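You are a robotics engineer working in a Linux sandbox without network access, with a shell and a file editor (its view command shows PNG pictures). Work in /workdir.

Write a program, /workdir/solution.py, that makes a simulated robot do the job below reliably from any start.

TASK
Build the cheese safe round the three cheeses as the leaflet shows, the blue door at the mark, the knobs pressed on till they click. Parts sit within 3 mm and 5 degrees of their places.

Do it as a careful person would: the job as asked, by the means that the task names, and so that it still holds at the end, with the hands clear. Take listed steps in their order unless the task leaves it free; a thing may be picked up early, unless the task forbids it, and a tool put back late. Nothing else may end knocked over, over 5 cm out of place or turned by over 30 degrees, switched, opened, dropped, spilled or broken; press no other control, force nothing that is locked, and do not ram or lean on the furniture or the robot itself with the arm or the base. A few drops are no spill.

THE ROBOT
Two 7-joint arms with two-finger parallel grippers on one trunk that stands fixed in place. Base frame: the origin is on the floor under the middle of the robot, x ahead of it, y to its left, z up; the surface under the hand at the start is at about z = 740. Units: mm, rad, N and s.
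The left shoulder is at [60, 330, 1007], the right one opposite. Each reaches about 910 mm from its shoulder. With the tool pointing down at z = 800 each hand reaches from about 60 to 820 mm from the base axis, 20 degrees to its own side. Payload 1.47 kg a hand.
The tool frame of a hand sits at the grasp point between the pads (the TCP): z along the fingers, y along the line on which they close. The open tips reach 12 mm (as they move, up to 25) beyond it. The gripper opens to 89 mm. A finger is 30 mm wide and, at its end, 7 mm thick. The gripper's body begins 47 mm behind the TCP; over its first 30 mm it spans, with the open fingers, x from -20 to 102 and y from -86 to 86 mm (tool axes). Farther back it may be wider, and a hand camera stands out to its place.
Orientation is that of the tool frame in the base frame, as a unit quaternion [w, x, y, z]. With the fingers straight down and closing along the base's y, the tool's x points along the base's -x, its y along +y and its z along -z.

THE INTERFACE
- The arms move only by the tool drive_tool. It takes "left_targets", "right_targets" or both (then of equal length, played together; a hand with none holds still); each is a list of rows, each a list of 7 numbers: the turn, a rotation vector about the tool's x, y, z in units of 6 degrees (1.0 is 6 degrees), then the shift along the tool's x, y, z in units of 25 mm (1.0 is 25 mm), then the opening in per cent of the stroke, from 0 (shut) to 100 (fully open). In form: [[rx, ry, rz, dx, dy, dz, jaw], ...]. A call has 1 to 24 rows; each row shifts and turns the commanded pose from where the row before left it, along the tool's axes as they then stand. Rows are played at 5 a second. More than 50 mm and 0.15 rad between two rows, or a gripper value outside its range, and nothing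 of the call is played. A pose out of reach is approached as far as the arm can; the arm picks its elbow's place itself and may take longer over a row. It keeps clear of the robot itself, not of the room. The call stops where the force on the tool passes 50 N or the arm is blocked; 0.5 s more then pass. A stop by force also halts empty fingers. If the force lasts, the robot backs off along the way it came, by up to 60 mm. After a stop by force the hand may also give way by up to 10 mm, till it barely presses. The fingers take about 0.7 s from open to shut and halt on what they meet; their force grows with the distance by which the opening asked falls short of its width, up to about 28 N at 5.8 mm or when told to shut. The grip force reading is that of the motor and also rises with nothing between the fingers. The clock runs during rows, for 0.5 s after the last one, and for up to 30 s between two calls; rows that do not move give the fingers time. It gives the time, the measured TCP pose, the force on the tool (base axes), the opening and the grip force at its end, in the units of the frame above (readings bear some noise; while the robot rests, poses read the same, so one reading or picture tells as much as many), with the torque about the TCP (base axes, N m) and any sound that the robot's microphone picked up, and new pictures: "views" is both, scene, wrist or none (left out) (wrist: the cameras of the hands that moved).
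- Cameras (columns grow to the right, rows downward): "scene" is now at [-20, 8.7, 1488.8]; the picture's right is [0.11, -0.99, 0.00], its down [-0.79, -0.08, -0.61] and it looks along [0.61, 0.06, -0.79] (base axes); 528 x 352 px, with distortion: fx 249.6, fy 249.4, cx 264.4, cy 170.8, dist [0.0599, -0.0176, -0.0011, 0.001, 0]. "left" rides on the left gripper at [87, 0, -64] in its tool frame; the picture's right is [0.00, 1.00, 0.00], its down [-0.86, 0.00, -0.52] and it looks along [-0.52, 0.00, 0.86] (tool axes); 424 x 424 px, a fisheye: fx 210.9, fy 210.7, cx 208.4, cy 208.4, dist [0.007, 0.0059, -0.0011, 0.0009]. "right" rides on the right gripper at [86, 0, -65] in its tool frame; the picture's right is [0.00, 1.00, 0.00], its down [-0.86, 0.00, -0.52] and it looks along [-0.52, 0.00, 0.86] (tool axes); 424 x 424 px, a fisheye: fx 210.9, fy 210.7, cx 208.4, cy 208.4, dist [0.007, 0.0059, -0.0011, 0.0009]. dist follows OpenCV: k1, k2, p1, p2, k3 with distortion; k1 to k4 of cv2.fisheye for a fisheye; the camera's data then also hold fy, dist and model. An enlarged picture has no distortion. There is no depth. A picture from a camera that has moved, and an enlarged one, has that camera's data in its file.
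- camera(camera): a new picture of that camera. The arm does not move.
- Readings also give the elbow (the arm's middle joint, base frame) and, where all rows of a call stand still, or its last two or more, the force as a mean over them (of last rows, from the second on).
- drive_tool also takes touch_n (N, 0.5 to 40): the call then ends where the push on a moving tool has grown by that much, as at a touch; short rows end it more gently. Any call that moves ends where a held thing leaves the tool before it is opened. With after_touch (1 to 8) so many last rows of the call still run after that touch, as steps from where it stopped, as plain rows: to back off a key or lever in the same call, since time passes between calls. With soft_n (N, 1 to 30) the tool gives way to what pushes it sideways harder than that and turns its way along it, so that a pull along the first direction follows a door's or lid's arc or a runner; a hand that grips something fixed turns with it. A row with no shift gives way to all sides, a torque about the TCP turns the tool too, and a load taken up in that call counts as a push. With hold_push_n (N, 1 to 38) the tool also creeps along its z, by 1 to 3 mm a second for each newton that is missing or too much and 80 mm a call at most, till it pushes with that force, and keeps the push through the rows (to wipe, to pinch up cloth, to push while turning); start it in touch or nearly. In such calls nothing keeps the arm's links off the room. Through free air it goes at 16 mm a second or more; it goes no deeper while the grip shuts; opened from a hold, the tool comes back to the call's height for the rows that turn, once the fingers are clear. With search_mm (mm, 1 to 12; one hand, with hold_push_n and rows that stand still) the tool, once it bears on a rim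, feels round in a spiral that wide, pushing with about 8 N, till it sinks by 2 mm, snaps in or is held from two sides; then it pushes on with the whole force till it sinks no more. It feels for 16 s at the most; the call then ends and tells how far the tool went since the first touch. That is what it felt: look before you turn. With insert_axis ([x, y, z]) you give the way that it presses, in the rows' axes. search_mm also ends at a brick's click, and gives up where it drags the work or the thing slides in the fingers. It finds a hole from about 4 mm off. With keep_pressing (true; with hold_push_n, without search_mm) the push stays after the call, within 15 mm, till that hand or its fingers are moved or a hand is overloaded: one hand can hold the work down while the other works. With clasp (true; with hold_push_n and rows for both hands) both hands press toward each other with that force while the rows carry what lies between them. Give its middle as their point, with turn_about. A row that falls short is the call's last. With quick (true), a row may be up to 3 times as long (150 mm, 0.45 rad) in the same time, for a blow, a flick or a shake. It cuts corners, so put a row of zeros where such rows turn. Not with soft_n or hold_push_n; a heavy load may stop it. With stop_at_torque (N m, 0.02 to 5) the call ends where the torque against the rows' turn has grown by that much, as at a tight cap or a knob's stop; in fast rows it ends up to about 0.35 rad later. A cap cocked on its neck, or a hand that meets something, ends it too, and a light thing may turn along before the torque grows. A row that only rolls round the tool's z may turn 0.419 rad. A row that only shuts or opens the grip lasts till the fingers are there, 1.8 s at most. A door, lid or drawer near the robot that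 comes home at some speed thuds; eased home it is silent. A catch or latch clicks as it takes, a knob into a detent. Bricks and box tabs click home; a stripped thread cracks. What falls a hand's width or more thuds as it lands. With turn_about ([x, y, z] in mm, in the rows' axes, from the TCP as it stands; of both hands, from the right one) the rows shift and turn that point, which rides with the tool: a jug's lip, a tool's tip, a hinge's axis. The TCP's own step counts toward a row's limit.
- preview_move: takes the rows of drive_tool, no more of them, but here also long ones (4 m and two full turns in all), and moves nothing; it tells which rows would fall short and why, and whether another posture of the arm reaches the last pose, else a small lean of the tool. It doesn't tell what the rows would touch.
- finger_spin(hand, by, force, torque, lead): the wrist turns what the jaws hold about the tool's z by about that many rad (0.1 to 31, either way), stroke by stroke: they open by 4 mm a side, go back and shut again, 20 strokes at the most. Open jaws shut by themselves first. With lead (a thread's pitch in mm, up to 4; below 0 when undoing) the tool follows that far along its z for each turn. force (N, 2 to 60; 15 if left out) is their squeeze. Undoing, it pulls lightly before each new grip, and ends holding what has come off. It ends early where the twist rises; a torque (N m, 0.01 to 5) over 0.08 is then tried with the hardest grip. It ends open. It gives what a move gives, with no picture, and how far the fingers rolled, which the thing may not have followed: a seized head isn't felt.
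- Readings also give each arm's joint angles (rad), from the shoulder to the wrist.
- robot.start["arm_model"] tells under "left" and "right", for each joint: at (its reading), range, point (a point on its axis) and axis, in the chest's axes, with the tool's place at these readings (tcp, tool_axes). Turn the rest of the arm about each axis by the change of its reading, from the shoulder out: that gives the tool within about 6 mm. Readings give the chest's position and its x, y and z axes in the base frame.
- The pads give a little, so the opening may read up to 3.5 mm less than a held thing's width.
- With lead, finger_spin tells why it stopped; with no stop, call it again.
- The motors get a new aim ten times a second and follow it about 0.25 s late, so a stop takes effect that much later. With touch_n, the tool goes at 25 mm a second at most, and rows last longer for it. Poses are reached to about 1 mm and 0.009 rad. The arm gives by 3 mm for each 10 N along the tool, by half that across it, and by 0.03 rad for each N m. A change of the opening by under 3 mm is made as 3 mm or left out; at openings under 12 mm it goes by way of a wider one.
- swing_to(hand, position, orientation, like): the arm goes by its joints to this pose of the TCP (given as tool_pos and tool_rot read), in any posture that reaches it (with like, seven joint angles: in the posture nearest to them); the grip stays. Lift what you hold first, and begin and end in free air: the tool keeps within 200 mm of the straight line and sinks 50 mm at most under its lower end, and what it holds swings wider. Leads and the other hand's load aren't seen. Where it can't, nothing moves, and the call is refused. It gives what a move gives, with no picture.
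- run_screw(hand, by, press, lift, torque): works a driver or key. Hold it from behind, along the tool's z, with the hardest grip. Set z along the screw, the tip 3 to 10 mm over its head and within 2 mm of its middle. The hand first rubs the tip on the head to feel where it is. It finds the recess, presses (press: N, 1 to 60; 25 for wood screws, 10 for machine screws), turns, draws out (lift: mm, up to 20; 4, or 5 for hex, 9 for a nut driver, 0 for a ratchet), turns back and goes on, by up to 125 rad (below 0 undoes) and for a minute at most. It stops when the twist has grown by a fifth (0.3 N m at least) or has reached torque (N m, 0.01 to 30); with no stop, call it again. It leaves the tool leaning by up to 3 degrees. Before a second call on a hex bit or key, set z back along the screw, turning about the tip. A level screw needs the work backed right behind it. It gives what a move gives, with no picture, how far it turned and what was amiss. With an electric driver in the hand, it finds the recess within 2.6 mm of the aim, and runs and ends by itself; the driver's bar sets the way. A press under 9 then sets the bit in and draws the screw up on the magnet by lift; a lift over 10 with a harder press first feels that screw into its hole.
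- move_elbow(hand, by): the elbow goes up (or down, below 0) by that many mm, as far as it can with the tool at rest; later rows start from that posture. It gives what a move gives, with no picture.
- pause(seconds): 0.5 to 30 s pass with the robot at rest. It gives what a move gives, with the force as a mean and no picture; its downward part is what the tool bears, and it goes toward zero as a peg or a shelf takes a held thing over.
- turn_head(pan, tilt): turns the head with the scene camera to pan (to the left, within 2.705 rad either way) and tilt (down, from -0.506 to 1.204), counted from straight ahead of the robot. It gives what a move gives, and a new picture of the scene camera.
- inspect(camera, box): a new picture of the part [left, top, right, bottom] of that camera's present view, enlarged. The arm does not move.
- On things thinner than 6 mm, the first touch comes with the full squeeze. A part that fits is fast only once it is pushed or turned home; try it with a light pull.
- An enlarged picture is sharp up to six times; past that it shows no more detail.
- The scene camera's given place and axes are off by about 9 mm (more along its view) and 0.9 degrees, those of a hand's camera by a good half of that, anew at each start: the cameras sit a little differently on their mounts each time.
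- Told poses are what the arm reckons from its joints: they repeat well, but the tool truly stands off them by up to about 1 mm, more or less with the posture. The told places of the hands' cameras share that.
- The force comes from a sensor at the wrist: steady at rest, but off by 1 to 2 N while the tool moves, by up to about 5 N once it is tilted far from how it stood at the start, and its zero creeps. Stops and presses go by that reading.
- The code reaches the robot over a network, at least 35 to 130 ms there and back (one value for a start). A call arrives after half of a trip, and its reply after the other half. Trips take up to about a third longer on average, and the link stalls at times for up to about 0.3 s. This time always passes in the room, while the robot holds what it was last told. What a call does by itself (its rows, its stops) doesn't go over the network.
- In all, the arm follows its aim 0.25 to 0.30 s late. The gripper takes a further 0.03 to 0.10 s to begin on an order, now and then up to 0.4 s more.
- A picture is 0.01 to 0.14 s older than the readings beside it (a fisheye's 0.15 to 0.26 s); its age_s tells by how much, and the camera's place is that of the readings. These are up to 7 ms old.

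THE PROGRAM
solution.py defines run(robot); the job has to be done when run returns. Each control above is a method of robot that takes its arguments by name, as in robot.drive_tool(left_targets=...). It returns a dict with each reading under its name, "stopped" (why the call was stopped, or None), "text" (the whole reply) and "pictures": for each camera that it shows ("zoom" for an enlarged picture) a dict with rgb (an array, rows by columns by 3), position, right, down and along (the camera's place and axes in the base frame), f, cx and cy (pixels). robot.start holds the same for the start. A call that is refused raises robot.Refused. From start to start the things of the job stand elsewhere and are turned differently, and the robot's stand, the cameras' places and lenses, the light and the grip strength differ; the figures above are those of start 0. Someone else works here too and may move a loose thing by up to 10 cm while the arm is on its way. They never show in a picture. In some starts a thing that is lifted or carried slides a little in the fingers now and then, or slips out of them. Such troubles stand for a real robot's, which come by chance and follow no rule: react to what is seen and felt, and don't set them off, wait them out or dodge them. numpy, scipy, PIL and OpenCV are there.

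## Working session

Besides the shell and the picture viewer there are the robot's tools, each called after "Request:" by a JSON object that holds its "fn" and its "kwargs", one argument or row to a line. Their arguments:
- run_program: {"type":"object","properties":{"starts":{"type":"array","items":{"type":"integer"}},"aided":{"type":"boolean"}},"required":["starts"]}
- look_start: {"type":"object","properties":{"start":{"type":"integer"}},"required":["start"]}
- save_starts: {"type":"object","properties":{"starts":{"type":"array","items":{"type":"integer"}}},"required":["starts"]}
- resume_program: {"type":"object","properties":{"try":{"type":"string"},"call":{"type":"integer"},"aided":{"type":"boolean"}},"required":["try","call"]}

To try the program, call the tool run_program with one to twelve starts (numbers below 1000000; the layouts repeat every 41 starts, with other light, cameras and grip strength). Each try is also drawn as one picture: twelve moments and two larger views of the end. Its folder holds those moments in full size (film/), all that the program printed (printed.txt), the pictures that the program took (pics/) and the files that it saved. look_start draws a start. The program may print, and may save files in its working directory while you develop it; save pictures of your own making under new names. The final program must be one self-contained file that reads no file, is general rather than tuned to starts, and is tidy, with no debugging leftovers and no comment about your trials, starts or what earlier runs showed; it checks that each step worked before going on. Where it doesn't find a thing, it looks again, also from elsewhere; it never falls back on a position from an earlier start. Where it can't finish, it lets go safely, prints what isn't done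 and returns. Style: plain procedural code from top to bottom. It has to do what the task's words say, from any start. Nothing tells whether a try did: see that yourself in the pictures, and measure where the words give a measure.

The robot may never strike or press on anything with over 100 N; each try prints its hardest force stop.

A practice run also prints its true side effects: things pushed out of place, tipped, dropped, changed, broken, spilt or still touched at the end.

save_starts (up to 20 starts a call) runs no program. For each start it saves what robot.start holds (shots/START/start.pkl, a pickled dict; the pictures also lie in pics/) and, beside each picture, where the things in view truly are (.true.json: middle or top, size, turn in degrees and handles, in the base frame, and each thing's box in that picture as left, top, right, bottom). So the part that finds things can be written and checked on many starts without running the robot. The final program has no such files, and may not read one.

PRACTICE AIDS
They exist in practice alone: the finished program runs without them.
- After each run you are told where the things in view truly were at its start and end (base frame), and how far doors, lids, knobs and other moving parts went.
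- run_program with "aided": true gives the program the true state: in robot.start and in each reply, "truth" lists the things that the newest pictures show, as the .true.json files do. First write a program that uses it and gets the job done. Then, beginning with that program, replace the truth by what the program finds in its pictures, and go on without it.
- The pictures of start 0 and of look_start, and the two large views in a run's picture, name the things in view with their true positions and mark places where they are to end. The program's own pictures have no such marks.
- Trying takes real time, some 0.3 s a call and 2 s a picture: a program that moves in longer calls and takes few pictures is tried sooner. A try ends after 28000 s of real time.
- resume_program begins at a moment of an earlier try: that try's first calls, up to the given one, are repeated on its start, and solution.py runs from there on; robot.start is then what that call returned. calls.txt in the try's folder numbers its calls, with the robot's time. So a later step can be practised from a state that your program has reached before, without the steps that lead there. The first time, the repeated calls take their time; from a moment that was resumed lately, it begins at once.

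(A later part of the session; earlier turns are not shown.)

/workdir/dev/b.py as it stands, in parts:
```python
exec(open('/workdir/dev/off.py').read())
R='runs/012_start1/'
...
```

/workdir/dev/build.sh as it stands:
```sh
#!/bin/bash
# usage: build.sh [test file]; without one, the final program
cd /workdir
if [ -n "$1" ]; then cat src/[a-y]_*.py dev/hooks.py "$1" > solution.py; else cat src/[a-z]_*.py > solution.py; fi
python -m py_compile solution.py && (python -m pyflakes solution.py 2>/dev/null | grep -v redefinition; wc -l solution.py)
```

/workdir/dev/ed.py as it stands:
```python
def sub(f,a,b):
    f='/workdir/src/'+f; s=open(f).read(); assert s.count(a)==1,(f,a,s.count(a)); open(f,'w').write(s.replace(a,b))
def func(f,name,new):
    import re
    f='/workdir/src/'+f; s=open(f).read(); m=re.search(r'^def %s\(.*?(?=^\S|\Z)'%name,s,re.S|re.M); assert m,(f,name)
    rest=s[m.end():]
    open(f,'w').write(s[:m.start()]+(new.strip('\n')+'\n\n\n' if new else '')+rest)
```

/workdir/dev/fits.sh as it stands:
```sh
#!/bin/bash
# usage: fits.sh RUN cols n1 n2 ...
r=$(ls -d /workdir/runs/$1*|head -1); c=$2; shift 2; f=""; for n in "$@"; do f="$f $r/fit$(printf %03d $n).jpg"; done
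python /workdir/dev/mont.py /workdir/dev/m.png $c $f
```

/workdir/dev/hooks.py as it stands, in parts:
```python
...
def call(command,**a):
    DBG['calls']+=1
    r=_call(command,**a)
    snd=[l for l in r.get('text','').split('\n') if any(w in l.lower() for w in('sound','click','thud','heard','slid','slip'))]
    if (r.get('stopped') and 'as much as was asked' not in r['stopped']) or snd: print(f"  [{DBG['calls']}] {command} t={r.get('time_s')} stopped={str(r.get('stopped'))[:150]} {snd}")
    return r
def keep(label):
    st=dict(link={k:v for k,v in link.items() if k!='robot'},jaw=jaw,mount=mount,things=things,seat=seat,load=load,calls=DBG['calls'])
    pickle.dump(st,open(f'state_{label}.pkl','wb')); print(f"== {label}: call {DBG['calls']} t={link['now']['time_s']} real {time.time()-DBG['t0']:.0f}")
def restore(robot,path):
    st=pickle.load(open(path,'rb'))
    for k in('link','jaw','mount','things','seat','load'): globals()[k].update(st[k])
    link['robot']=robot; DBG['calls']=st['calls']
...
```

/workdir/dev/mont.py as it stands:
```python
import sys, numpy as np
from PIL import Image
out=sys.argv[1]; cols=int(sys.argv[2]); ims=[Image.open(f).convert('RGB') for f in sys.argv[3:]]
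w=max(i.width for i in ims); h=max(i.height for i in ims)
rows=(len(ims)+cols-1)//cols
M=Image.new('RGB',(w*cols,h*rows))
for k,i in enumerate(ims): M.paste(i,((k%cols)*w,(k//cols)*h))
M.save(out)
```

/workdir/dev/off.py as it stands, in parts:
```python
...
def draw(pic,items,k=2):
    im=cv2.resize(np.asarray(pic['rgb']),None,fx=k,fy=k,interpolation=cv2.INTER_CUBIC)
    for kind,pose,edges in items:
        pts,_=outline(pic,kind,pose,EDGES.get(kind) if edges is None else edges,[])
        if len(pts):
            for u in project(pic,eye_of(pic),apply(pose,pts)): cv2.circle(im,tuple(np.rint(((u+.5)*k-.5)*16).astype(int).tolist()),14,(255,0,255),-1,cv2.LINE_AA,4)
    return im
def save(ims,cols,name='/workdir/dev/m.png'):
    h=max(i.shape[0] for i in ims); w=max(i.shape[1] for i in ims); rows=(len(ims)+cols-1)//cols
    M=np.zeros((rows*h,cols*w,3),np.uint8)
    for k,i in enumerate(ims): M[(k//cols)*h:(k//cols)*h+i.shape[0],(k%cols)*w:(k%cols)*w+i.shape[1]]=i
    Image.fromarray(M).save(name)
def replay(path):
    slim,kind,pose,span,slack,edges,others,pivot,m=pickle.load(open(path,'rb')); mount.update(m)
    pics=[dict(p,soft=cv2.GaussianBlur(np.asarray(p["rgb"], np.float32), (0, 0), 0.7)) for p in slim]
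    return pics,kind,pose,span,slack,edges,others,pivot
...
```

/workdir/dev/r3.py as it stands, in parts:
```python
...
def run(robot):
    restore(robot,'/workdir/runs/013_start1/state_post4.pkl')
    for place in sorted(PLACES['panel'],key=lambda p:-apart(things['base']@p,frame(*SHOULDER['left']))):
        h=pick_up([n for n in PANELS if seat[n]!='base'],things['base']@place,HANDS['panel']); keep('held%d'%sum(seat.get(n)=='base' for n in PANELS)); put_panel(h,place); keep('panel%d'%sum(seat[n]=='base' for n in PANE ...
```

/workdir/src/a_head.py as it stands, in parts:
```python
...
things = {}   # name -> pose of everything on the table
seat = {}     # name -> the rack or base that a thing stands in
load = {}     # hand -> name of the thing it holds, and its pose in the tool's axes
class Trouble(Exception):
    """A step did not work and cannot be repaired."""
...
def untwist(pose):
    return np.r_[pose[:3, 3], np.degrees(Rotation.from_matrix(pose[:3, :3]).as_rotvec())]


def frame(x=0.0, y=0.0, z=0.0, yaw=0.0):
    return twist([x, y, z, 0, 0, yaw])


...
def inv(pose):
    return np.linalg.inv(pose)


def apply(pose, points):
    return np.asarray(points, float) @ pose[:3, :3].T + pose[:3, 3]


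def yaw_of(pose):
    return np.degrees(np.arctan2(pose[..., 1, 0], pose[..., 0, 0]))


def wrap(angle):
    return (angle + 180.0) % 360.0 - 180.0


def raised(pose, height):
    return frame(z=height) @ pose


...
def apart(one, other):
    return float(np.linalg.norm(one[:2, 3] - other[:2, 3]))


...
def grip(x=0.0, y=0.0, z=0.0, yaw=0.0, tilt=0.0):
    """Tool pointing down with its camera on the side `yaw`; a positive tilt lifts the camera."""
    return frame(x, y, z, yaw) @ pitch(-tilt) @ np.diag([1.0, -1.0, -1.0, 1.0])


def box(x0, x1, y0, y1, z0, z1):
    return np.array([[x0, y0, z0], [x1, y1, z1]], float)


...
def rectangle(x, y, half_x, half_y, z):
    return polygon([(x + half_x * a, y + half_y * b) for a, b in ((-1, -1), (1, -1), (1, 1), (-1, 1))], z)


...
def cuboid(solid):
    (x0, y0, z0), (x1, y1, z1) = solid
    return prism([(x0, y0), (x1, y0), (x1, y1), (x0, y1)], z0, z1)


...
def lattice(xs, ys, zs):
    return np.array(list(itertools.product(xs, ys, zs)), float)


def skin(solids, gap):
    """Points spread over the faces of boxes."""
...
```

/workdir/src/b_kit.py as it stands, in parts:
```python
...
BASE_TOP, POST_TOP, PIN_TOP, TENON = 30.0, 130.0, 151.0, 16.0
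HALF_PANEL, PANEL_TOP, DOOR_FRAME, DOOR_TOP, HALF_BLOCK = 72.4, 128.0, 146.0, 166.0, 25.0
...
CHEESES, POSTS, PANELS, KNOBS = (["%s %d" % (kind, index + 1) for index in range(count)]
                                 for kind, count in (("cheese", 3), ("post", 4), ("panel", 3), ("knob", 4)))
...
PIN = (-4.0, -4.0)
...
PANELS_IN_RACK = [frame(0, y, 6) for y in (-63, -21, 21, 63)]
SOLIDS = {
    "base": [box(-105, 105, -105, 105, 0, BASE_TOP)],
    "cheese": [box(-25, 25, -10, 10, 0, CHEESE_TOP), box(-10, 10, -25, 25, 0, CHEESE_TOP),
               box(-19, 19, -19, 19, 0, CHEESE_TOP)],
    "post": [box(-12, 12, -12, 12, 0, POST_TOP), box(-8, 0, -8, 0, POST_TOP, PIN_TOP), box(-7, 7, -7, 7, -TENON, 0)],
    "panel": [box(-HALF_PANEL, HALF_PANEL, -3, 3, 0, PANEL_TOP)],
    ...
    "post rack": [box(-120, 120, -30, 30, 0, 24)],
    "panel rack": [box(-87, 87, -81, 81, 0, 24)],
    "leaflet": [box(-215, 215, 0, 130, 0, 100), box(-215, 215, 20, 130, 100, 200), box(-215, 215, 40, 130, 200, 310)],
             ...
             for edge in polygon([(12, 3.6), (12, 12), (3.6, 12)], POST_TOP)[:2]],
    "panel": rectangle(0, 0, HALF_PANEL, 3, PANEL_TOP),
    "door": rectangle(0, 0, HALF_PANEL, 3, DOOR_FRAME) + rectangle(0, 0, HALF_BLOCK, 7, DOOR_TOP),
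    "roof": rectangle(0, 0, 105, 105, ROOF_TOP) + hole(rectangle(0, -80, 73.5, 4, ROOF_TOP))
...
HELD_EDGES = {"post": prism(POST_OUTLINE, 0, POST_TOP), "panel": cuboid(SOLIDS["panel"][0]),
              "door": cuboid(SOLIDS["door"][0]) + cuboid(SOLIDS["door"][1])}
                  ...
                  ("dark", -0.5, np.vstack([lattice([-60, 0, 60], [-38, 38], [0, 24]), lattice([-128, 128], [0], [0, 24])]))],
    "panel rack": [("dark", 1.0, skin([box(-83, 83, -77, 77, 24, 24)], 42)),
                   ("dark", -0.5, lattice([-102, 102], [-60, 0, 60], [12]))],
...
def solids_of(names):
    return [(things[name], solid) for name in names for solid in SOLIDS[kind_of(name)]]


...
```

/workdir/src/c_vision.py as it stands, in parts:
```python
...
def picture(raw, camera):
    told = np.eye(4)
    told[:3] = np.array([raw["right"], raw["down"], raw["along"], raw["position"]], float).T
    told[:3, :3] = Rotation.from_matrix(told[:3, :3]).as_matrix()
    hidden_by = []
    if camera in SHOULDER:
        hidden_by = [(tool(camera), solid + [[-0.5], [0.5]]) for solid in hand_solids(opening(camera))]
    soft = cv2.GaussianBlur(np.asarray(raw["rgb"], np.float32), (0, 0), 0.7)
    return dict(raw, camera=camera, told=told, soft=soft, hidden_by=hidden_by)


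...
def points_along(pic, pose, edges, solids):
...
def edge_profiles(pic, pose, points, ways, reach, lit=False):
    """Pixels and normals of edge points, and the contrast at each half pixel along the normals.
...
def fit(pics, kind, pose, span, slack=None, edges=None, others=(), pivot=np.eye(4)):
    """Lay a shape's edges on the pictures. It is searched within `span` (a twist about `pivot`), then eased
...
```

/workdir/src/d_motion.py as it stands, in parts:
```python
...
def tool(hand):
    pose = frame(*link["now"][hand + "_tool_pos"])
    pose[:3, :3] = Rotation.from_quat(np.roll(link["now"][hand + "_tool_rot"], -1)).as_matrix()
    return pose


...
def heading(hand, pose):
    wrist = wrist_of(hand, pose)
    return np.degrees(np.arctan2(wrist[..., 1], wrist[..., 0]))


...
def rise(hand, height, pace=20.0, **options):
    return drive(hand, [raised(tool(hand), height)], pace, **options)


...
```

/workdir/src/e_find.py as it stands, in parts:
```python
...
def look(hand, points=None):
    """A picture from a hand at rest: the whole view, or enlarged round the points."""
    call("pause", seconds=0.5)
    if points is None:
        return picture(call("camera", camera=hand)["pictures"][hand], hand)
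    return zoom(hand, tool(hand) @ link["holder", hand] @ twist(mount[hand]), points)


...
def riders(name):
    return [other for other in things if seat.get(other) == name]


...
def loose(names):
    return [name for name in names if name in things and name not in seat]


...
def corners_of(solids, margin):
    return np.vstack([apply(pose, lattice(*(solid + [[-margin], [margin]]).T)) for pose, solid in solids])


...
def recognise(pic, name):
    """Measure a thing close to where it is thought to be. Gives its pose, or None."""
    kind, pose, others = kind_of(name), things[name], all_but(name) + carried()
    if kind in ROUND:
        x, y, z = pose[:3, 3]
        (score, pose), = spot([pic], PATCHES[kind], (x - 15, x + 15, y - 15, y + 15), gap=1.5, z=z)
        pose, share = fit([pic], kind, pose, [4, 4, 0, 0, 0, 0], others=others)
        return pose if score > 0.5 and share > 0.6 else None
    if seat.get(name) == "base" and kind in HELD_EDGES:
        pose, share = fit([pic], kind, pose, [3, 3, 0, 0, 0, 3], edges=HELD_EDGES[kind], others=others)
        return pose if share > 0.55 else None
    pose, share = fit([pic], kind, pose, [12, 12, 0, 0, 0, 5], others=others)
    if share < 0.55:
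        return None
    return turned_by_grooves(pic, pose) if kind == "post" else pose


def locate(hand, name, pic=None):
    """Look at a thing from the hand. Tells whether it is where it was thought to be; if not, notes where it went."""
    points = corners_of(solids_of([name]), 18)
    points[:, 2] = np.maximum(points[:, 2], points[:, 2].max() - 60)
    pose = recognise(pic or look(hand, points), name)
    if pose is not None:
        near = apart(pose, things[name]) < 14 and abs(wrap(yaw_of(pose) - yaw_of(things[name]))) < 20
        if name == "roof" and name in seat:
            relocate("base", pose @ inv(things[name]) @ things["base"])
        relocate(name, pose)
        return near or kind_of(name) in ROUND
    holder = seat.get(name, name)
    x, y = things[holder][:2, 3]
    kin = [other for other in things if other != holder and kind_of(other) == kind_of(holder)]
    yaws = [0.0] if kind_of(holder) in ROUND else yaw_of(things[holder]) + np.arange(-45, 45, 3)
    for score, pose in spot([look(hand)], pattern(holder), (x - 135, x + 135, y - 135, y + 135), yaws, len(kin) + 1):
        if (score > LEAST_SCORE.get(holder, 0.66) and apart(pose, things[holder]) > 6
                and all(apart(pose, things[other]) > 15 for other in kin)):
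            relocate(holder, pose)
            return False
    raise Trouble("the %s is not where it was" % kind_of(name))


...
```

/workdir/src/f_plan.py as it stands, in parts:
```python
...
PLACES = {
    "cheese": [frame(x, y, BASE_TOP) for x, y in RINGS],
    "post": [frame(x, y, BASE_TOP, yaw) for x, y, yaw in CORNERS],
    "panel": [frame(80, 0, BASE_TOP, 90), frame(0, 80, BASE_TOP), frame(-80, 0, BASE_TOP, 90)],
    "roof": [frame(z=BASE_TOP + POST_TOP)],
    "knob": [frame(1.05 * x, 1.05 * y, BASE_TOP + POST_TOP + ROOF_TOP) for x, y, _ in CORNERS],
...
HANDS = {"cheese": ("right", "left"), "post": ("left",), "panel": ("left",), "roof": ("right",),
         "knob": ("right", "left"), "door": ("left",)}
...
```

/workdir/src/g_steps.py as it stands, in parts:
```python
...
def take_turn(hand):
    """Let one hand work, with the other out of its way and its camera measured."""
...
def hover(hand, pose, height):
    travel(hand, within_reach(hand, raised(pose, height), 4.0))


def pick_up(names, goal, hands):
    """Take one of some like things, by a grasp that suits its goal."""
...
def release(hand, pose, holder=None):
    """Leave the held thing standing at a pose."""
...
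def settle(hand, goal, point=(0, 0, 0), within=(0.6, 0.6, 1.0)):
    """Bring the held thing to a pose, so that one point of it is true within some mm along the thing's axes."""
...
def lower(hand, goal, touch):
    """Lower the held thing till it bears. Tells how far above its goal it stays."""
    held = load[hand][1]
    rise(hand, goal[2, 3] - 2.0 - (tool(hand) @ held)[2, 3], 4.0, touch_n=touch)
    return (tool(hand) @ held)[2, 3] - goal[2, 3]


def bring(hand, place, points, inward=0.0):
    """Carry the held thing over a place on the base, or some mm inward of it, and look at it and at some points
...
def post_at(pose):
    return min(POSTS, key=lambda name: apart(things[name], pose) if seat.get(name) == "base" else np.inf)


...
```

```bash
cd /workdir && cut -c1-200 runs/015_start1/printed.txt | head -32; dev/fits.sh 015 2 3 5 15 17
```

```text
  [194] fit#1 panel d[2.06 4.2  0.   0.   0.   3.02] share 0.82 at [479.06 352.21 746.  ] -99.0
  [197] set_jaw t=300.2 ['left', 0.0] ->  pos [478.1 351.9 878.5] F [-0.1 -0.4  0.3] w 6.0 g 24.1 
== held0: call 198 t=301.5 real 18
  [201] fit#2 panel d[-0.   -0.08  0.   -0.08  0.   -0.23] share 0.97 at [529.15  27.04 929.3 ] 15.5
  [201] fit#3 panel d[-0.81  0.02  0.03  0.03  0.1  -0.  ] share 0.99 at [528.57  26.93 929.27] 15.5
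  [201] fit#4 base d[ 0.19 -0.27  0.    0.    0.    0.22] share 0.98 at [520.63  60.64 740.  ] -164.2
  [201] fit#5 post d[-0.53 -0.04  0.    0.   -0.   -0.12] share 0.92 at [465.54 -37.68 770.  ] 15.8
  [201] fit#6 post d[-0.02 -0.23  0.   -0.    0.    0.13] share 0.96 at [618.96   5.41 770.  ] 106.0
  mouth [ -0.11   0.22 130.     0.    -0.    -0.14] half 72.67
  [203] settle t=309.6 ['left'] ->  pos [ 540.3  -15.9 1036.3] F [-0.4 -0.3 -0.1] w 6.0 g 24.7 miss [-0.55 -0.14  0.76] rot [-0.13  0.07  0.02]
  [204] dip t=310.7 ['left', 4.5] -> True pos [ 540.1  -16.2 1031.3] F [ 0.  -0.3  0.1] w 6.0 g 24.2 
  [205] settle t=311.5 ['left'] ->  pos [ 539.   -16.5 1032.4] F [ 0.1 -0.4 -0.3] w 6.0 g 24.0 miss [-0.12 -0.26 -0.78] rot [ 0.06  0.12 -0.09]
  [206] dip t=312.7 ['left', 4.5] -> True pos [ 539.   -16.  1027.4] F [-0.2 -0.3 -0.1] w 6.0 g 24.1 
  [209] lower t=321.2 ['left', 12.0] -> 0.07 pos [544.2 -16.2 902.6] F [-0.8  0.2  3.8] w 6.0 g 24.6 
  [210] set_jaw t=322.6 ['left', 28.0] ->  pos [544.2 -16.2 902.5] F [ 0.  -0.3  0.2] w 28.0 g 0.0 
== panel1: call 211 t=323.9 real 74
  [214] fit#7 panel d[-6.05  3.52  0.    0.    0.    3.02] share 0.89 at [521.17 351.56 746.  ] -99.0
  [217] set_jaw t=332.6 ['left', 0.0] ->  pos [521.5 351.1 878.4] F [ 0.  -0.3  0.7] w 6.0 g 24.4 
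== held1: call 218 t=334.0 real 92
  [222] fit#8 panel d[ 0.   -0.14  0.   -0.1   0.    0.07] share 0.60 at [554.97  70.51 930.9 ] 106.0
  [222] fit#9 panel d[-5.13 -0.01 -0.08 -0.01 -0.09 -0.02] share 0.83 at [553.47  75.63 930.95] 106.0
  [222] fit#10 base d[ 0.04 -0.03  0.    0.    0.   -0.06] share 1.00 at [520.58  60.66 740.  ] -164.3
  [222] fit#11 post d[-0.47 -0.9   0.   -0.    0.   -1.51] share 0.79 at [619.85   5.12 770.  ] 104.4
  [222] fit#12 post d[ 0.17 -0.57  0.    0.    0.    0.8 ] share 0.93 at [576.16 159.52 770.  ] -163.1
  mouth [ -0.16  -0.55 130.    -0.     0.     0.07] half 73.23
  [224] settle t=344.2 ['left'] ->  pos [ 598.1   81.  1037.6] F [ 0.2 -0.3  0.3] w 6.0 g 24.2 miss [ 0.59  0.11 -0.69] rot [-0.26 -0.16  0.17]
  [225] dip t=345.3 ['left', 4.5] -> True pos [ 597.5   81.3 1033.2] F [-0.1 -0.3  0.2] w 6.0 g 23.9 
  [226] settle t=346.1 ['left'] ->  pos [ 597.9   83.5 1031.9] F [ 0.  -0.6  0.1] w 6.0 g 24.4 miss [-0.21 -0.02 -0.64] rot [0.21 0.11 0.18]
  [227] dip t=347.2 ['left', 4.5] -> True pos [ 597.7   83.6 1026.6] F [-0.1 -0.7  0.1] w 6.0 g 24.3 
  [230] lower t=355.7 ['left', 12.0] -> 0.26 pos [600.5  77.1 902.6] F [-1.   0.5  4.8] w 6.0 g 24.8 
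  [231] set_jaw t=357.1 ['left', 28.0] ->  pos [600.3  77.1 902.5] F [-0.2 -0.2  0.5] w 28.0 g 0.0 
== panel2: call 232 t=358.3 real 146
```

View /workdir/dev/m.png

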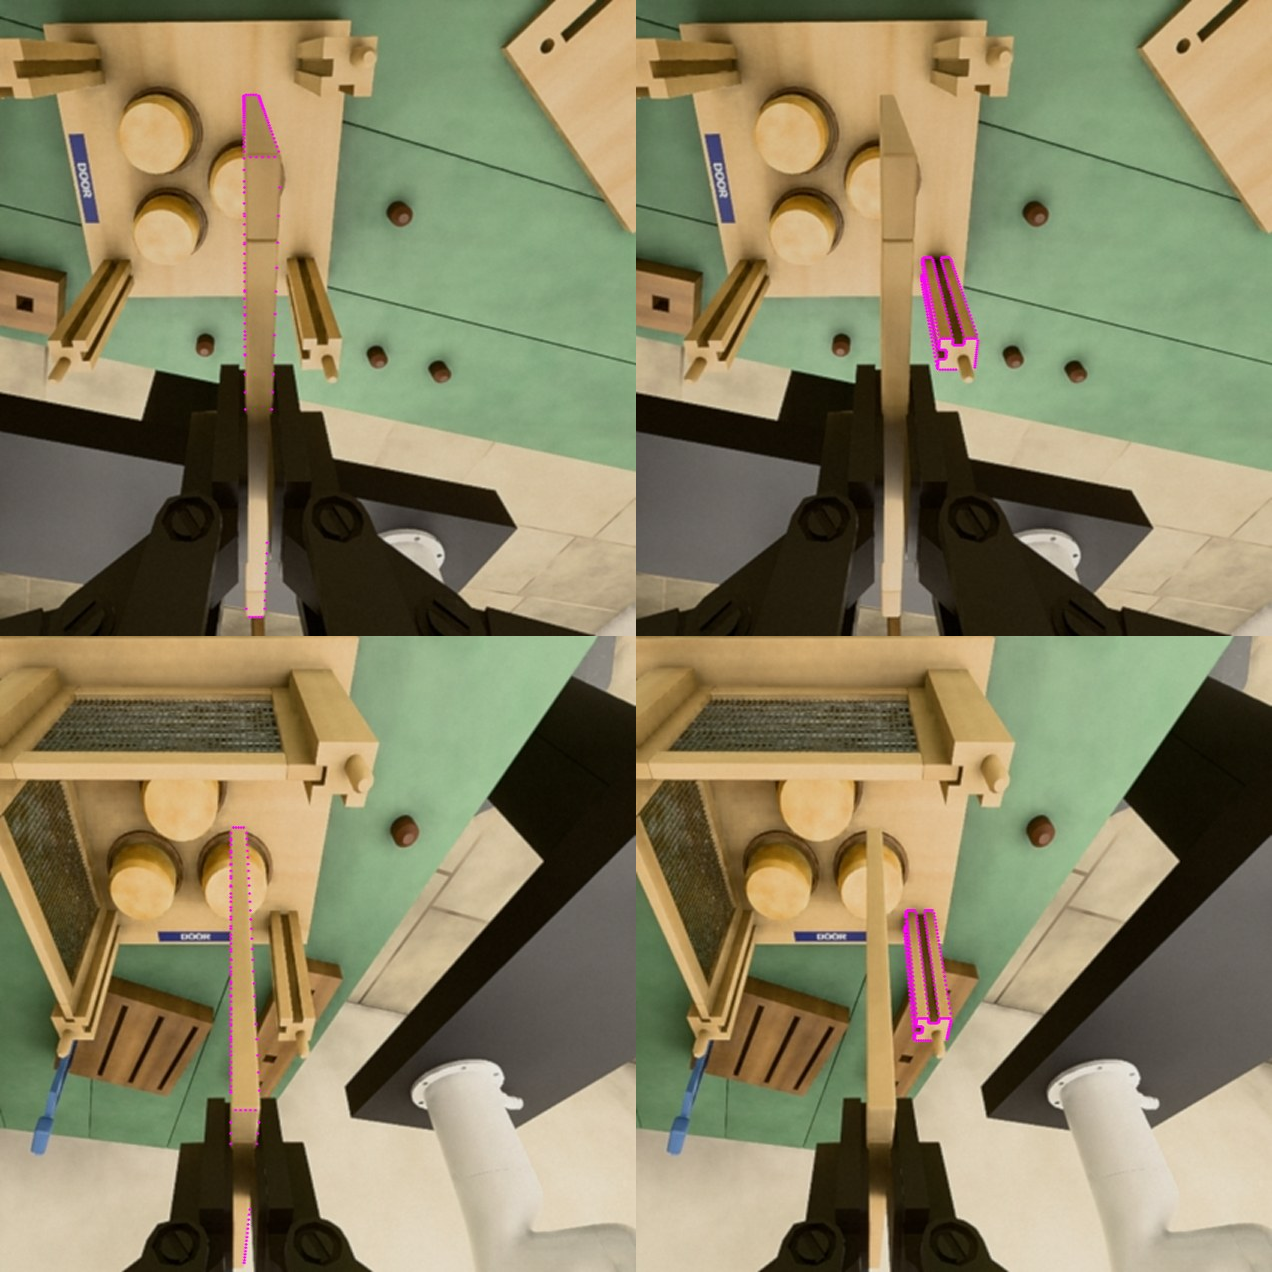

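```bash
cd /workdir && cat > dev/c.py <<'EOF'
exec(open('/workdir/dev/off.py').read())
ims=[]
for n in (1,7,13):
    pics,kind,pose,span,slack,edges,others,pivot=replay(f'/workdir/runs/015_start1/fit{n:03d}.pkl')
    Q,sh=fit(pics,kind,pose,span,slack,edges,others,pivot)
    Q2,sh2=fit(pics,kind,pose,span,slack,HELD_EDGES['panel'],others,pivot)
    print(Q[:2,3],sh,Q2[:2,3],sh2)
    ims.append(draw(pics[0],[(kind,Q,None)],1))
    ims.append(draw(pics[0],[(kind,Q2,HELD_EDGES['panel'])],1))
save(ims[::2]+ims[1::2],3)
EOF
python dev/c.py
```

```text
[479.06 352.21] 0.8181818181818182 [479.11 352.2 ] 0.8222222222222222
[521.17 351.56] 0.8939393939393939 [520.2 345.4] 0.9629629629629629
[561.61 338.76] 0.7727272727272727 [560.65 332.87] 0.6610169491525424
```

View /workdir/dev/m.png

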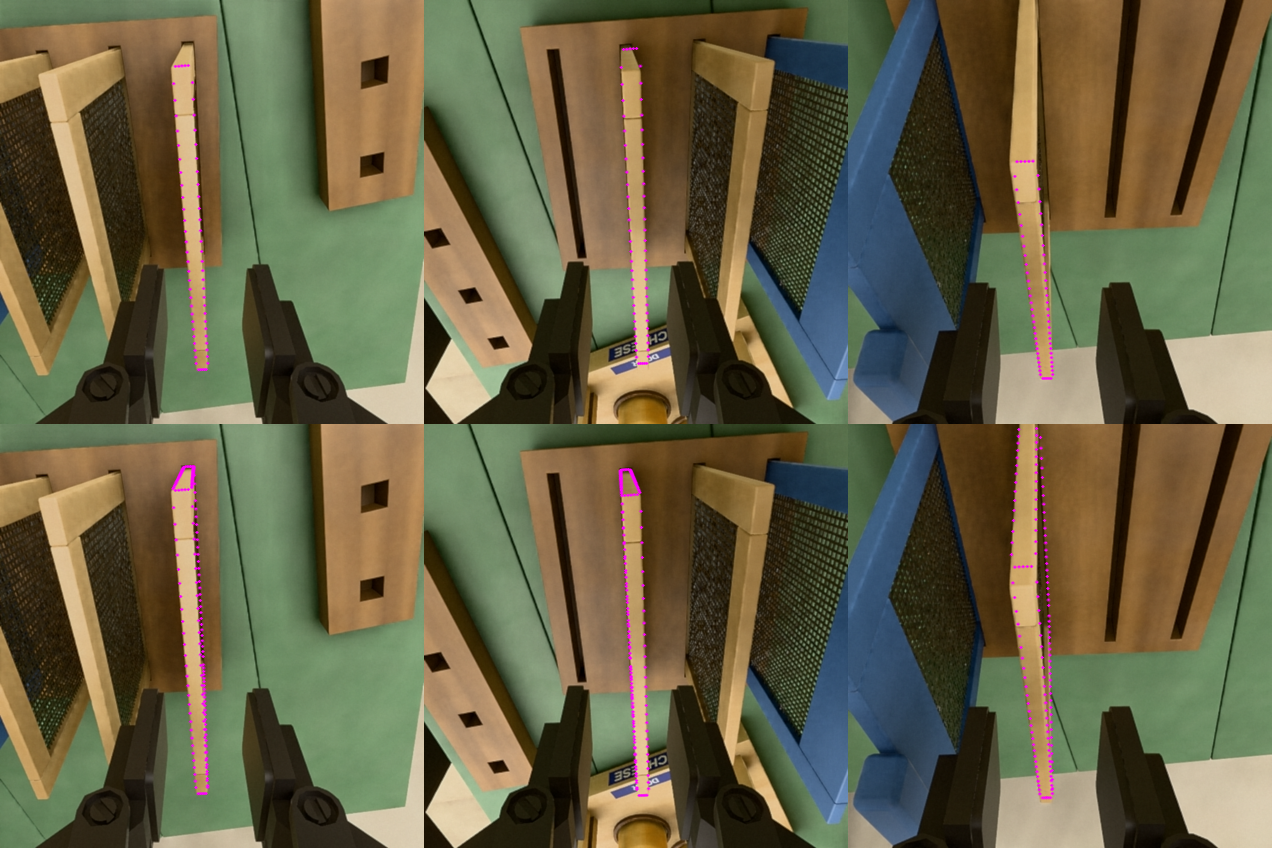

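```bash
cd /workdir && cat > dev/c.py <<'EOF'
exec(open('/workdir/dev/off.py').read())
st=pickle.load(open('/workdir/runs/013_start1/state_post4.pkl','rb'))
ims=[]
E=cuboid(SOLIDS['panel rack'][0])
for n in (1,7,13):
    pics,kind,pose,span,slack,edges,others,pivot=replay(f'/workdir/runs/015_start1/fit{n:03d}.pkl')
    R=st['things']['panel rack']
    oth=[(p,s) for p,s in others if s[1,0]!=87]+[(pose,SOLIDS['panel'][0])]
    Q,sh=fit(pics,'panel rack',R,[12,12,0,0,0,5],None,E,oth)
    print(untwist(inv(R)@Q),sh,[apply(Q@p,[0,0,0])[:2] for p in PANELS_IN_RACK],yaw_of(Q))
    ims.append(draw(pics[0],[('panel rack',Q,E)],1))
save(ims,3)
EOF
python dev/c.py
```

```text
[-2.52  5.05  0.    0.    0.    3.21] 0.9014084507042254 [array([480.21, 353.04]), array([521.71, 346.62]), array([563.22, 340.2 ]), array([604.73, 333.78])] -98.79279271316346
[-0.35  4.26  0.    0.    0.    3.14] 0.9541984732824428 [array([478.99, 351.15]), array([520.49, 344.69]), array([561.99, 338.22]), array([603.49, 331.75])] -98.85656480718983
[-5.39  3.27  0.    0.    0.    3.07] 0.8703703703703703 [array([479.08, 356.37]), array([520.58, 349.85]), array([562.07, 343.34]), array([603.56, 336.82])] -98.92545998569891
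```

View /workdir/dev/m.png

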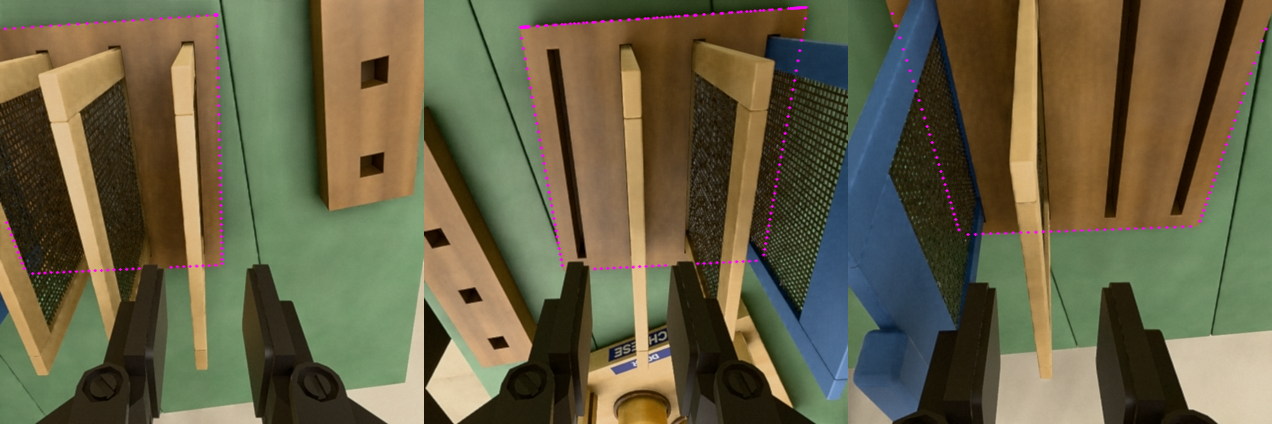

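```bash
cd /workdir && cat > dev/c.py <<'EOF'
exec(open('/workdir/dev/off.py').read())
R=frame(540.95,342.1,740,-99)
data=[]
for n in (1,7,13):
    pics,kind,pose,span,slack,edges,others,pivot=replay(f'/workdir/runs/015_start1/fit{n:03d}.pkl')
    data.append((pics[0],[(p,s) for p,s in others if s[1,0]!=87]+[(pose,SOLIDS['panel'][0])]))
res=[]
for hx in (84,85,86,87,88,89):
  for hy in (79,80,81,82,83,84):
    for h in (22,24,26,28,30):
        sc=0
        for pic,oth in data:
            p,w=points_along(pic,R,rectangle(0,0,hx,hy,h),oth+pic['hidden_by'])
            c=edge_profiles(pic,R,p,w,1)[2].max(1); sc+=(c/(c+.2)).mean()
        res.append((round(sc,2),hx,hy,h))
print(sorted(res)[::-1][:8])
EOF
python dev/c.py
```

```text
[(np.float64(1.28), 86, 80, 28), (np.float64(1.26), 86, 79, 28), (np.float64(1.24), 86, 79, 30), (np.float64(1.2), 86, 80, 30), (np.float64(1.18), 86, 81, 28), (np.float64(1.18), 86, 80, 26), (np.float64(1.17), 87, 80, 28), (np.float64(1.17), 86, 81, 26)]
```

```bash
cd /workdir && python - <<'EOF'
exec(open('/workdir/dev/ed.py').read())
sub('b_kit.py','box(-87, 87, -81, 81, 0, 24)','box(-86, 86, -79.5, 79.5, 0, 28)')
sub('b_kit.py','skin([box(-83, 83, -77, 77, 24, 24)], 42)','skin([box(-82, 82, -75, 75, 28, 28)], 42)')
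sub('b_kit.py','''    "panel": rectangle(0, 0, HALF_PANEL, 3, PANEL_TOP),
''','''    "panel rack": cuboid(SOLIDS["panel rack"][0]),
    "panel": rectangle(0, 0, HALF_PANEL, 3, PANEL_TOP),
''')
sub('e_find.py','''    pose, share = fit([pic], kind, pose, [12, 12, 0, 0, 0, 5], others=others)
    if share < 0.55:
''','''    span = [1, 7, 0, 0, 0, 2] if seat.get(name) == "panel rack" else [12, 12, 0, 0, 0, 5]
    pose, share = fit([pic], kind, pose, span, others=others)
    if share < 0.55:
''')
sub('e_find.py','''    pose = recognise(pic or look(hand, points), name)
    if pose is not None:
        near = apart(pose, things[name]) < 14 and abs(wrap(yaw_of(pose) - yaw_of(things[name]))) < 20
''','''    pic, before = pic or look(hand, points), things[name]
    if seat.get(name) == "panel rack" and not locate(hand, "panel rack", pic):
        return False
    pose = recognise(pic, name)
    if pose is not None:
        near = apart(pose, before) < 18 and abs(wrap(yaw_of(pose) - yaw_of(before))) < 20
''')
open('/workdir/src/g_steps.py','a').write('''
def inspect_safe(hand):
    """Measure the base and its posts from above with the empty hand."""
    take_turn(hand)
    for _ in range(3):
        middle = things["base"][:3, 3]
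        hover(hand, grip(*middle, heading(hand, grip(*middle))) @ frame(-20), 290)
        pic = look(hand, corners_of(solids_of(["base"] + riders("base")), 10))
        if locate(hand, "base", pic):
            break
    for name in POSTS:
        locate(hand, name, pic)


def put_roof(hand, place):
    place, _ = bring(hand, place, None)
    pins = np.array([apply(things[post_at(things["base"] @ corner)], (*PIN, 0)) for corner in PLACES["post"]])
    way = pins[1] + pins[2] - pins[0] - pins[3] + np.cross(pins[2] + pins[3] - pins[0] - pins[1], [0, 0, 1])
    goal = frame(*pins.mean(0), np.degrees(np.arctan2(way[1], way[0]))) @ frame(z=POST_TOP)
    settle(hand, raised(goal, PIN_TOP - POST_TOP + 4))
    if lower(hand, goal, 10.0) > 2.5:
        rise(hand, 25)
        raise Trouble("the roof does not go down over the pins")
    release(hand, goal, "base")
    hover(hand, tool(hand), 130)
    locate(hand, "roof")


def put_knob(hand, place):
    place, pic = bring(hand, place, lattice([-60, 60], [-60, 60], [0]))
    if not locate(hand, "roof", pic):
        raise Trouble("the safe has moved")
    goal = things["base"] @ place
    settle(hand, raised(goal, 14))
    lower(hand, goal, 5.0)
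    for push in (10, 20, 30):
        reply = call("drive_tool", **{hand + "_targets": [[0] * 7] * 6}, hold_push_n=push)
        print(reply["text"].replace("\\n", " | ")[:900], (tool(hand) @ load[hand][1])[2, 3] - goal[2, 3])
    release(hand, goal, "base")
''')
EOF
cat > dev/r4.py <<'EOF'
def run(robot):
    restore(robot,'/workdir/runs/015_start1/state_panel3.pkl')
    inspect_safe('right')
    h=pick_up(['roof'],things['base']@PLACES['roof'][0],HANDS['roof']); put_roof(h,PLACES['roof'][0]); keep('roof')
    for place in PLACES['knob'][:1]:
        h=pick_up(loose(KNOBS),things['base']@place,HANDS['knob']); put_knob(h,place); keep('knob%d'%sum(seat.get(n)=='base' for n in KNOBS))
    look(h,corners_of(solids_of([n for n in KNOBS if n in seat]),10))
EOF
dev/build.sh dev/r4.py
```

```text
1354 solution.py
```

Request:
{"fn": "resume_program", "kwargs": {
  "try": "015_start1",
  "call": 258
}}

```text
start 1: the program ran to its end; ended at 460 s after 42 calls; force stops 0; side effects: none; picture: runs/016_start1/film.png
truly, at the start (base frame, mm): cheese safe base middle [583.0, 57.0, 757.0], turned -172.0 degrees; small round cheese middle [394.0, -62.0, 758.0], turned -5.0 degrees; small round cheese middle [481.0, -224.0, 758.0], turned -90.0 degrees; small round cheese middle [423.0, -344.0, 758.0], turned 95.0 degrees; grooved post middle [360.0, 379.0, 831.0], turned -89.0 degrees; grooved post middle [361.0, 319.0, 831.0], turned -89.0 degrees; grooved post middle [362.0, 259.0, 831.0], turned 91.0 degrees; grooved post middle [363.0, 199.0, 831.0], turned 1.0 degrees; gauze panel middle [479.0, 353.0, 810.0], turned -99.0 degrees; gauze panel middle [520.0, 346.0, 810.0], turned -99.0 degrees; gauze panel middle [562.0, 340.0, 810.0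], turned -99.0 degrees; sliding door panel middle [605.0, 333.0, 829.0], turned -99.0 degrees; cheese safe roof middle [711.0, -273.0, 757.0], turned 153.0 degrees; post knob middle [352.0, 24.0, 750.0], turned 150.0 degrees; post knob middle [390.0, 124.0, 750.0], turned 153.0 degrees; post knob middle [412.0, 36.0, 750.0], turned -169.0 degrees
truly, at the end (base frame, mm): cheese safe base middle [521.0, 61.0, 757.0], turned -164.0 degrees; small round cheese middle [530.0, 32.0, 788.0], turned -4.0 degrees; small round cheese middle [547.0, 101.0, 788.0], turned -89.0 degrees; small round cheese middle [478.0, 81.0, 788.0], turned 35.0 degrees; grooved post middle [620.0, 5.0, 838.0], turned 106.0 degrees; grooved post middle [576.0, 160.0, 838.0], turned -164.0 degrees; grooved post middle [422.0, 117.0, 838.0], turned -74.0 degrees; grooved post middle [466.0, -38.0, 838.0], turned 16.0 degrees; gauze panel middle [598.0, 83.0, 834.0], turned 106.0 degrees; gauze panel middle [444.0, 40.0, 834.0], turned -74.0 degrees; sliding door panel middle [605.0, 333.0, 829.0], turned -99.0 degrees; cheese safe roof middle [520.0, 61.0, 917.0], turned -164.0 degrees; post knob middle [352.0, 24.0, 750.0], turned 150.0 degrees; post knob middle [579.0, 165.0, 922.0], turned -172.0 degrees; post knob middle [384.0, -225.0, 750.0], turned 176.0 degrees; post knob middle [531.0, -110.0, 750.0], turned 51.0 degrees
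2.7, 940.9] | right_tool_rot: [-0.043, 0.914, 0.389, 0.103] | right_contact_force: [-0.9, -1.0, 10.1] | right_mean force: [-0.62, -0.92, 8.23] | right_torque: [0.04, -0.03, -0.02] | right_gripper_width: 18.8 | right_gripper_force: 25.2 | right_joint angles: [0.202, 1.044, 1.162, 1.059, -0.993, 1.309, 0.339] | right_elbow: [308.8, -229.9, 1137.0] | right joints allow a turn about the tool's z of: [2.793, -3.316] | chest position: [-0.1, -0.1, 1007.1] | chest axes: [[1.0, 0.0, 0.0002], [0.0, 1.0, 0. 0.27501542724883166
time_s: 453.7 | left_tool_pos: [299.0, 499.1, 1101.1] | left_tool_rot: [0.0, 0.707, 0.707, 0.0] | left_contact_force: [0.1, -0.1, 0.7] | left_mean force: [0.07, -0.1, 0.64] | left_torque: [0.03, 0.02, 0.0] | left_gripper_width: 28.0 | left_gripper_force: 0.1 | left_joint angles: [-0.175, -0.654, -0.29, 2.201, -0.175, 1.574, 1.162] | left_elbow: [-78.8, 320.9, 1270.0] | right_tool_pos: [581.7, 164.8, 938.2] | right_tool_rot: [-0.044, 0.915, 0.388, 0.104] | right_contact_force: [-1.1, -2.4, 18.6] | right_mean force: [-0.74, -1.68, 15.46] | right_torque: [-0.09, 0.08, 0.0] | right_gripper_width: 18.8 | right_gripper_force: 25.4 | right_joint angles: [0.211, 1.051, 1.155, 1.045, -0.995, 1.3, 0.337] | right_elbow: [309.1, -227.1, 1134.1] | right joints allow a turn about the tool's z of: [2.793, -3.316] | chest position: [-0.3, -0.2, 1007.1] | chest axes: [[1.0, 0.0, 0.0004], [0.0, 1.0, 0.000 -2.41486355516372
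time_s: 455.4 | left_tool_pos: [298.8, 499.2, 1101.0] | left_tool_rot: [0.0, 0.707, 0.707, 0.0] | left_contact_force: [0.1, 0.0, 0.7] | left_mean force: [0.09, -0.1, 0.62] | left_torque: [0.01, 0.02, 0.0] | left_gripper_width: 28.0 | left_gripper_force: 0.1 | left_joint angles: [-0.175, -0.654, -0.29, 2.201, -0.175, 1.574, 1.162] | left_elbow: [-78.8, 320.9, 1270.0] | right_tool_pos: [582.8, 165.9, 938.0] | right_tool_rot: [-0.044, 0.915, 0.387, 0.106] | right_contact_force: [-2.3, -4.7, 29.1] | right_mean force: [-2.24, -4.18, 27.02] | right_torque: [-0.22, 0.19, -0.02] | right_gripper_width: 18.8 | right_gripper_force: 25.4 | right_joint angles: [0.218, 1.054, 1.15, 1.038, -0.995, 1.299, 0.337] | right_elbow: [309.1, -226.1, 1132.8] | right joints allow a turn about the tool's z of: [2.793, -3.316] | chest position: [-0.5, -0.3, 1007.1] | chest axes: [[1.0, 0.0, 0.0006], [0.0, 1.0, 0.0 -2.6025757640959455
  [297] set_jaw t=457.3 ['right', 42.0] ->  pos [583.6 165.2 938.2] F [ 0.1  0.2 -0.1] w 42.0 g 0.1 
== knob1: call 298 t=458.5 real 319
```

```bash
cd /workdir && cut -c1-200 runs/016_start1/printed.txt; grep -o "sound[^|]*" runs/016_start1/printed.txt; tail -12 runs/016_start1/calls.txt | cut -c1-200; ls runs/016_start1/pics/*.png
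```

```text
  [263] fit#1 base d[-0.46  0.06  0.    0.    0.   -0.02] share 0.90 at [521.12  60.43 740.  ] -164.2
  [263] fit#2 post d[1.01 0.23 0.   0.   0.   1.71] share 0.87 at [619.97   5.92 770.  ] 106.2
  [263] fit#3 post d[ 0.42 -0.51  0.    0.    0.   -1.47] share 0.81 at [576.05 159.72 770.  ] -164.5
  [263] fit#4 post d[ 0.04 -0.1   0.    0.   -0.   -0.54] share 0.86 at [422.38 116.66 770.  ] -74.5
  [263] fit#5 post d[-0.06  0.68  0.    0.   -0.    0.43] share 0.69 at [465.91 -37.19 770.  ] 15.8
  [266] fit#6 roof d[-0.25 -0.17  0.    0.    0.   -0.33] share 1.00 at [ 711.3  -272.96  740.  ] 152.7
  [269] set_jaw t=414.3 ['right', 0.0] ->  pos [ 711.5 -273.5  778.5] F [ 0.1 -0.3  0. ] w 14.0 g 25.1 
  [274] fit#7 roof d[ 0.   -0.38 -0.    0.2  -0.    0.21] share 0.87 at [521.99  61.34 931.3 ] -164.5
  [274] fit#8 roof d[ 0.63 -0.27  0.14 -0.1  -0.26 -0.29] share 0.98 at [522.37  61.65 931.17] -164.2
  [275] settle t=423.9 ['right'] ->  pos [521.7  60.2 963.4] F [ 0.   0.2 -2. ] w 14.0 g 25.3 miss [ 0.33 -0.27  0.23] rot [-0.08 -0.25  0.02]
  [276] lower t=425.9 ['right', 10.0] -> 0.07 pos [521.6  60.7 938.7] F [ 0.7 -0.2  2.4] w 14.0 g 24.8 
  [277] set_jaw t=427.3 ['right', 40.0] ->  pos [521.3  60.6 938.8] F [-0.1  0.2 -0.2] w 39.6 g 0.1 
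  [281] fit#9 roof d[-0.16 -0.42  0.    0.    0.    0.07] share 1.00 at [521.13  61.74 900.  ] -164.2
== roof: call 281 t=430.9 real 255
  [284] fit#10 knob d[-0.25  0.02  0.    0.    0.    0.  ] share 1.00 at [ 383.75 -151.98  740.  ] 0.0
  [287] set_jaw t=441.2 ['right', 0.0] ->  pos [ 380.6 -152.7  770.9] F [0.3 0.1 0.2] w 18.8 g 24.1 
  [291] fit#11 knob d[ 0.   -0.76 -0.    0.05  0.    0.  ] share 0.52 at [576.68 165.44 950.8 ] 31.0
  [291] fit#12 knob d[-0.09 -0.27 -0.26 -0.08 -0.   -0.04] share 0.90 at [576.42 165.49 951.03] 31.0
  [291] fit#13 roof d[ 0.05  0.57  0.    0.    0.   -0.04] share 0.88 at [521.23  61.17 900.  ] -164.2
  [292] settle t=448.8 ['right'] ->  pos [577.8 161.3 954.1] F [ 0.1  0.1 -0.1] w 18.8 g 24.6 miss [-0.22 -0.03  0.57] rot [-0.2  -0.16  0.21]
  [293] lower t=450.1 ['right', 5.0] -> 0.64 pos [578.1 161.6 941.3] F [-0.3 -0.7  3.1] w 18.8 g 24.5 
time_s: 451.9 | left_tool_pos: [299.2, 499.2, 1101.0] | left_tool_rot: [0.0, 0.707, 0.707, 0.0] | left_contact_force: [0.1, -0.1, 0.6] | left_mean force: [0.09, -0.1, 0.66] | left_torque: [0.02, 0.02,
time_s: 453.7 | left_tool_pos: [299.0, 499.1, 1101.1] | left_tool_rot: [0.0, 0.707, 0.707, 0.0] | left_contact_force: [0.1, -0.1, 0.7] | left_mean force: [0.07, -0.1, 0.64] | left_torque: [0.03, 0.02,
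time_s: 455.4 | left_tool_pos: [298.8, 499.2, 1101.0] | left_tool_rot: [0.0, 0.707, 0.707, 0.0] | left_contact_force: [0.1, 0.0, 0.7] | left_mean force: [0.09, -0.1, 0.62] | left_torque: [0.01, 0.02, 
  [297] set_jaw t=457.3 ['right', 42.0] ->  pos [583.6 165.2 938.2] F [ 0.1  0.2 -0.1] w 42.0 g 0.1 
== knob1: call 298 t=458.5 real 319
289 446.6 s drive_tool
290 447.7 s pause
291 447.7 s inspect
292 448.8 s drive_tool
293 450.1 s drive_tool
294 451.9 s drive_tool
295 453.7 s drive_tool
296 455.4 s drive_tool
297 457.3 s drive_tool
298 458.5 s drive_tool
299 459.5 s pause
300 459.5 s inspect
runs/016_start1/pics/305_zoom.png
runs/016_start1/pics/308_zoom.png
runs/016_start1/pics/316_right.png
runs/016_start1/pics/324_zoom.png
runs/016_start1/pics/327_zoom.png
runs/016_start1/pics/334_zoom.png
runs/016_start1/pics/344_zoom.png
```

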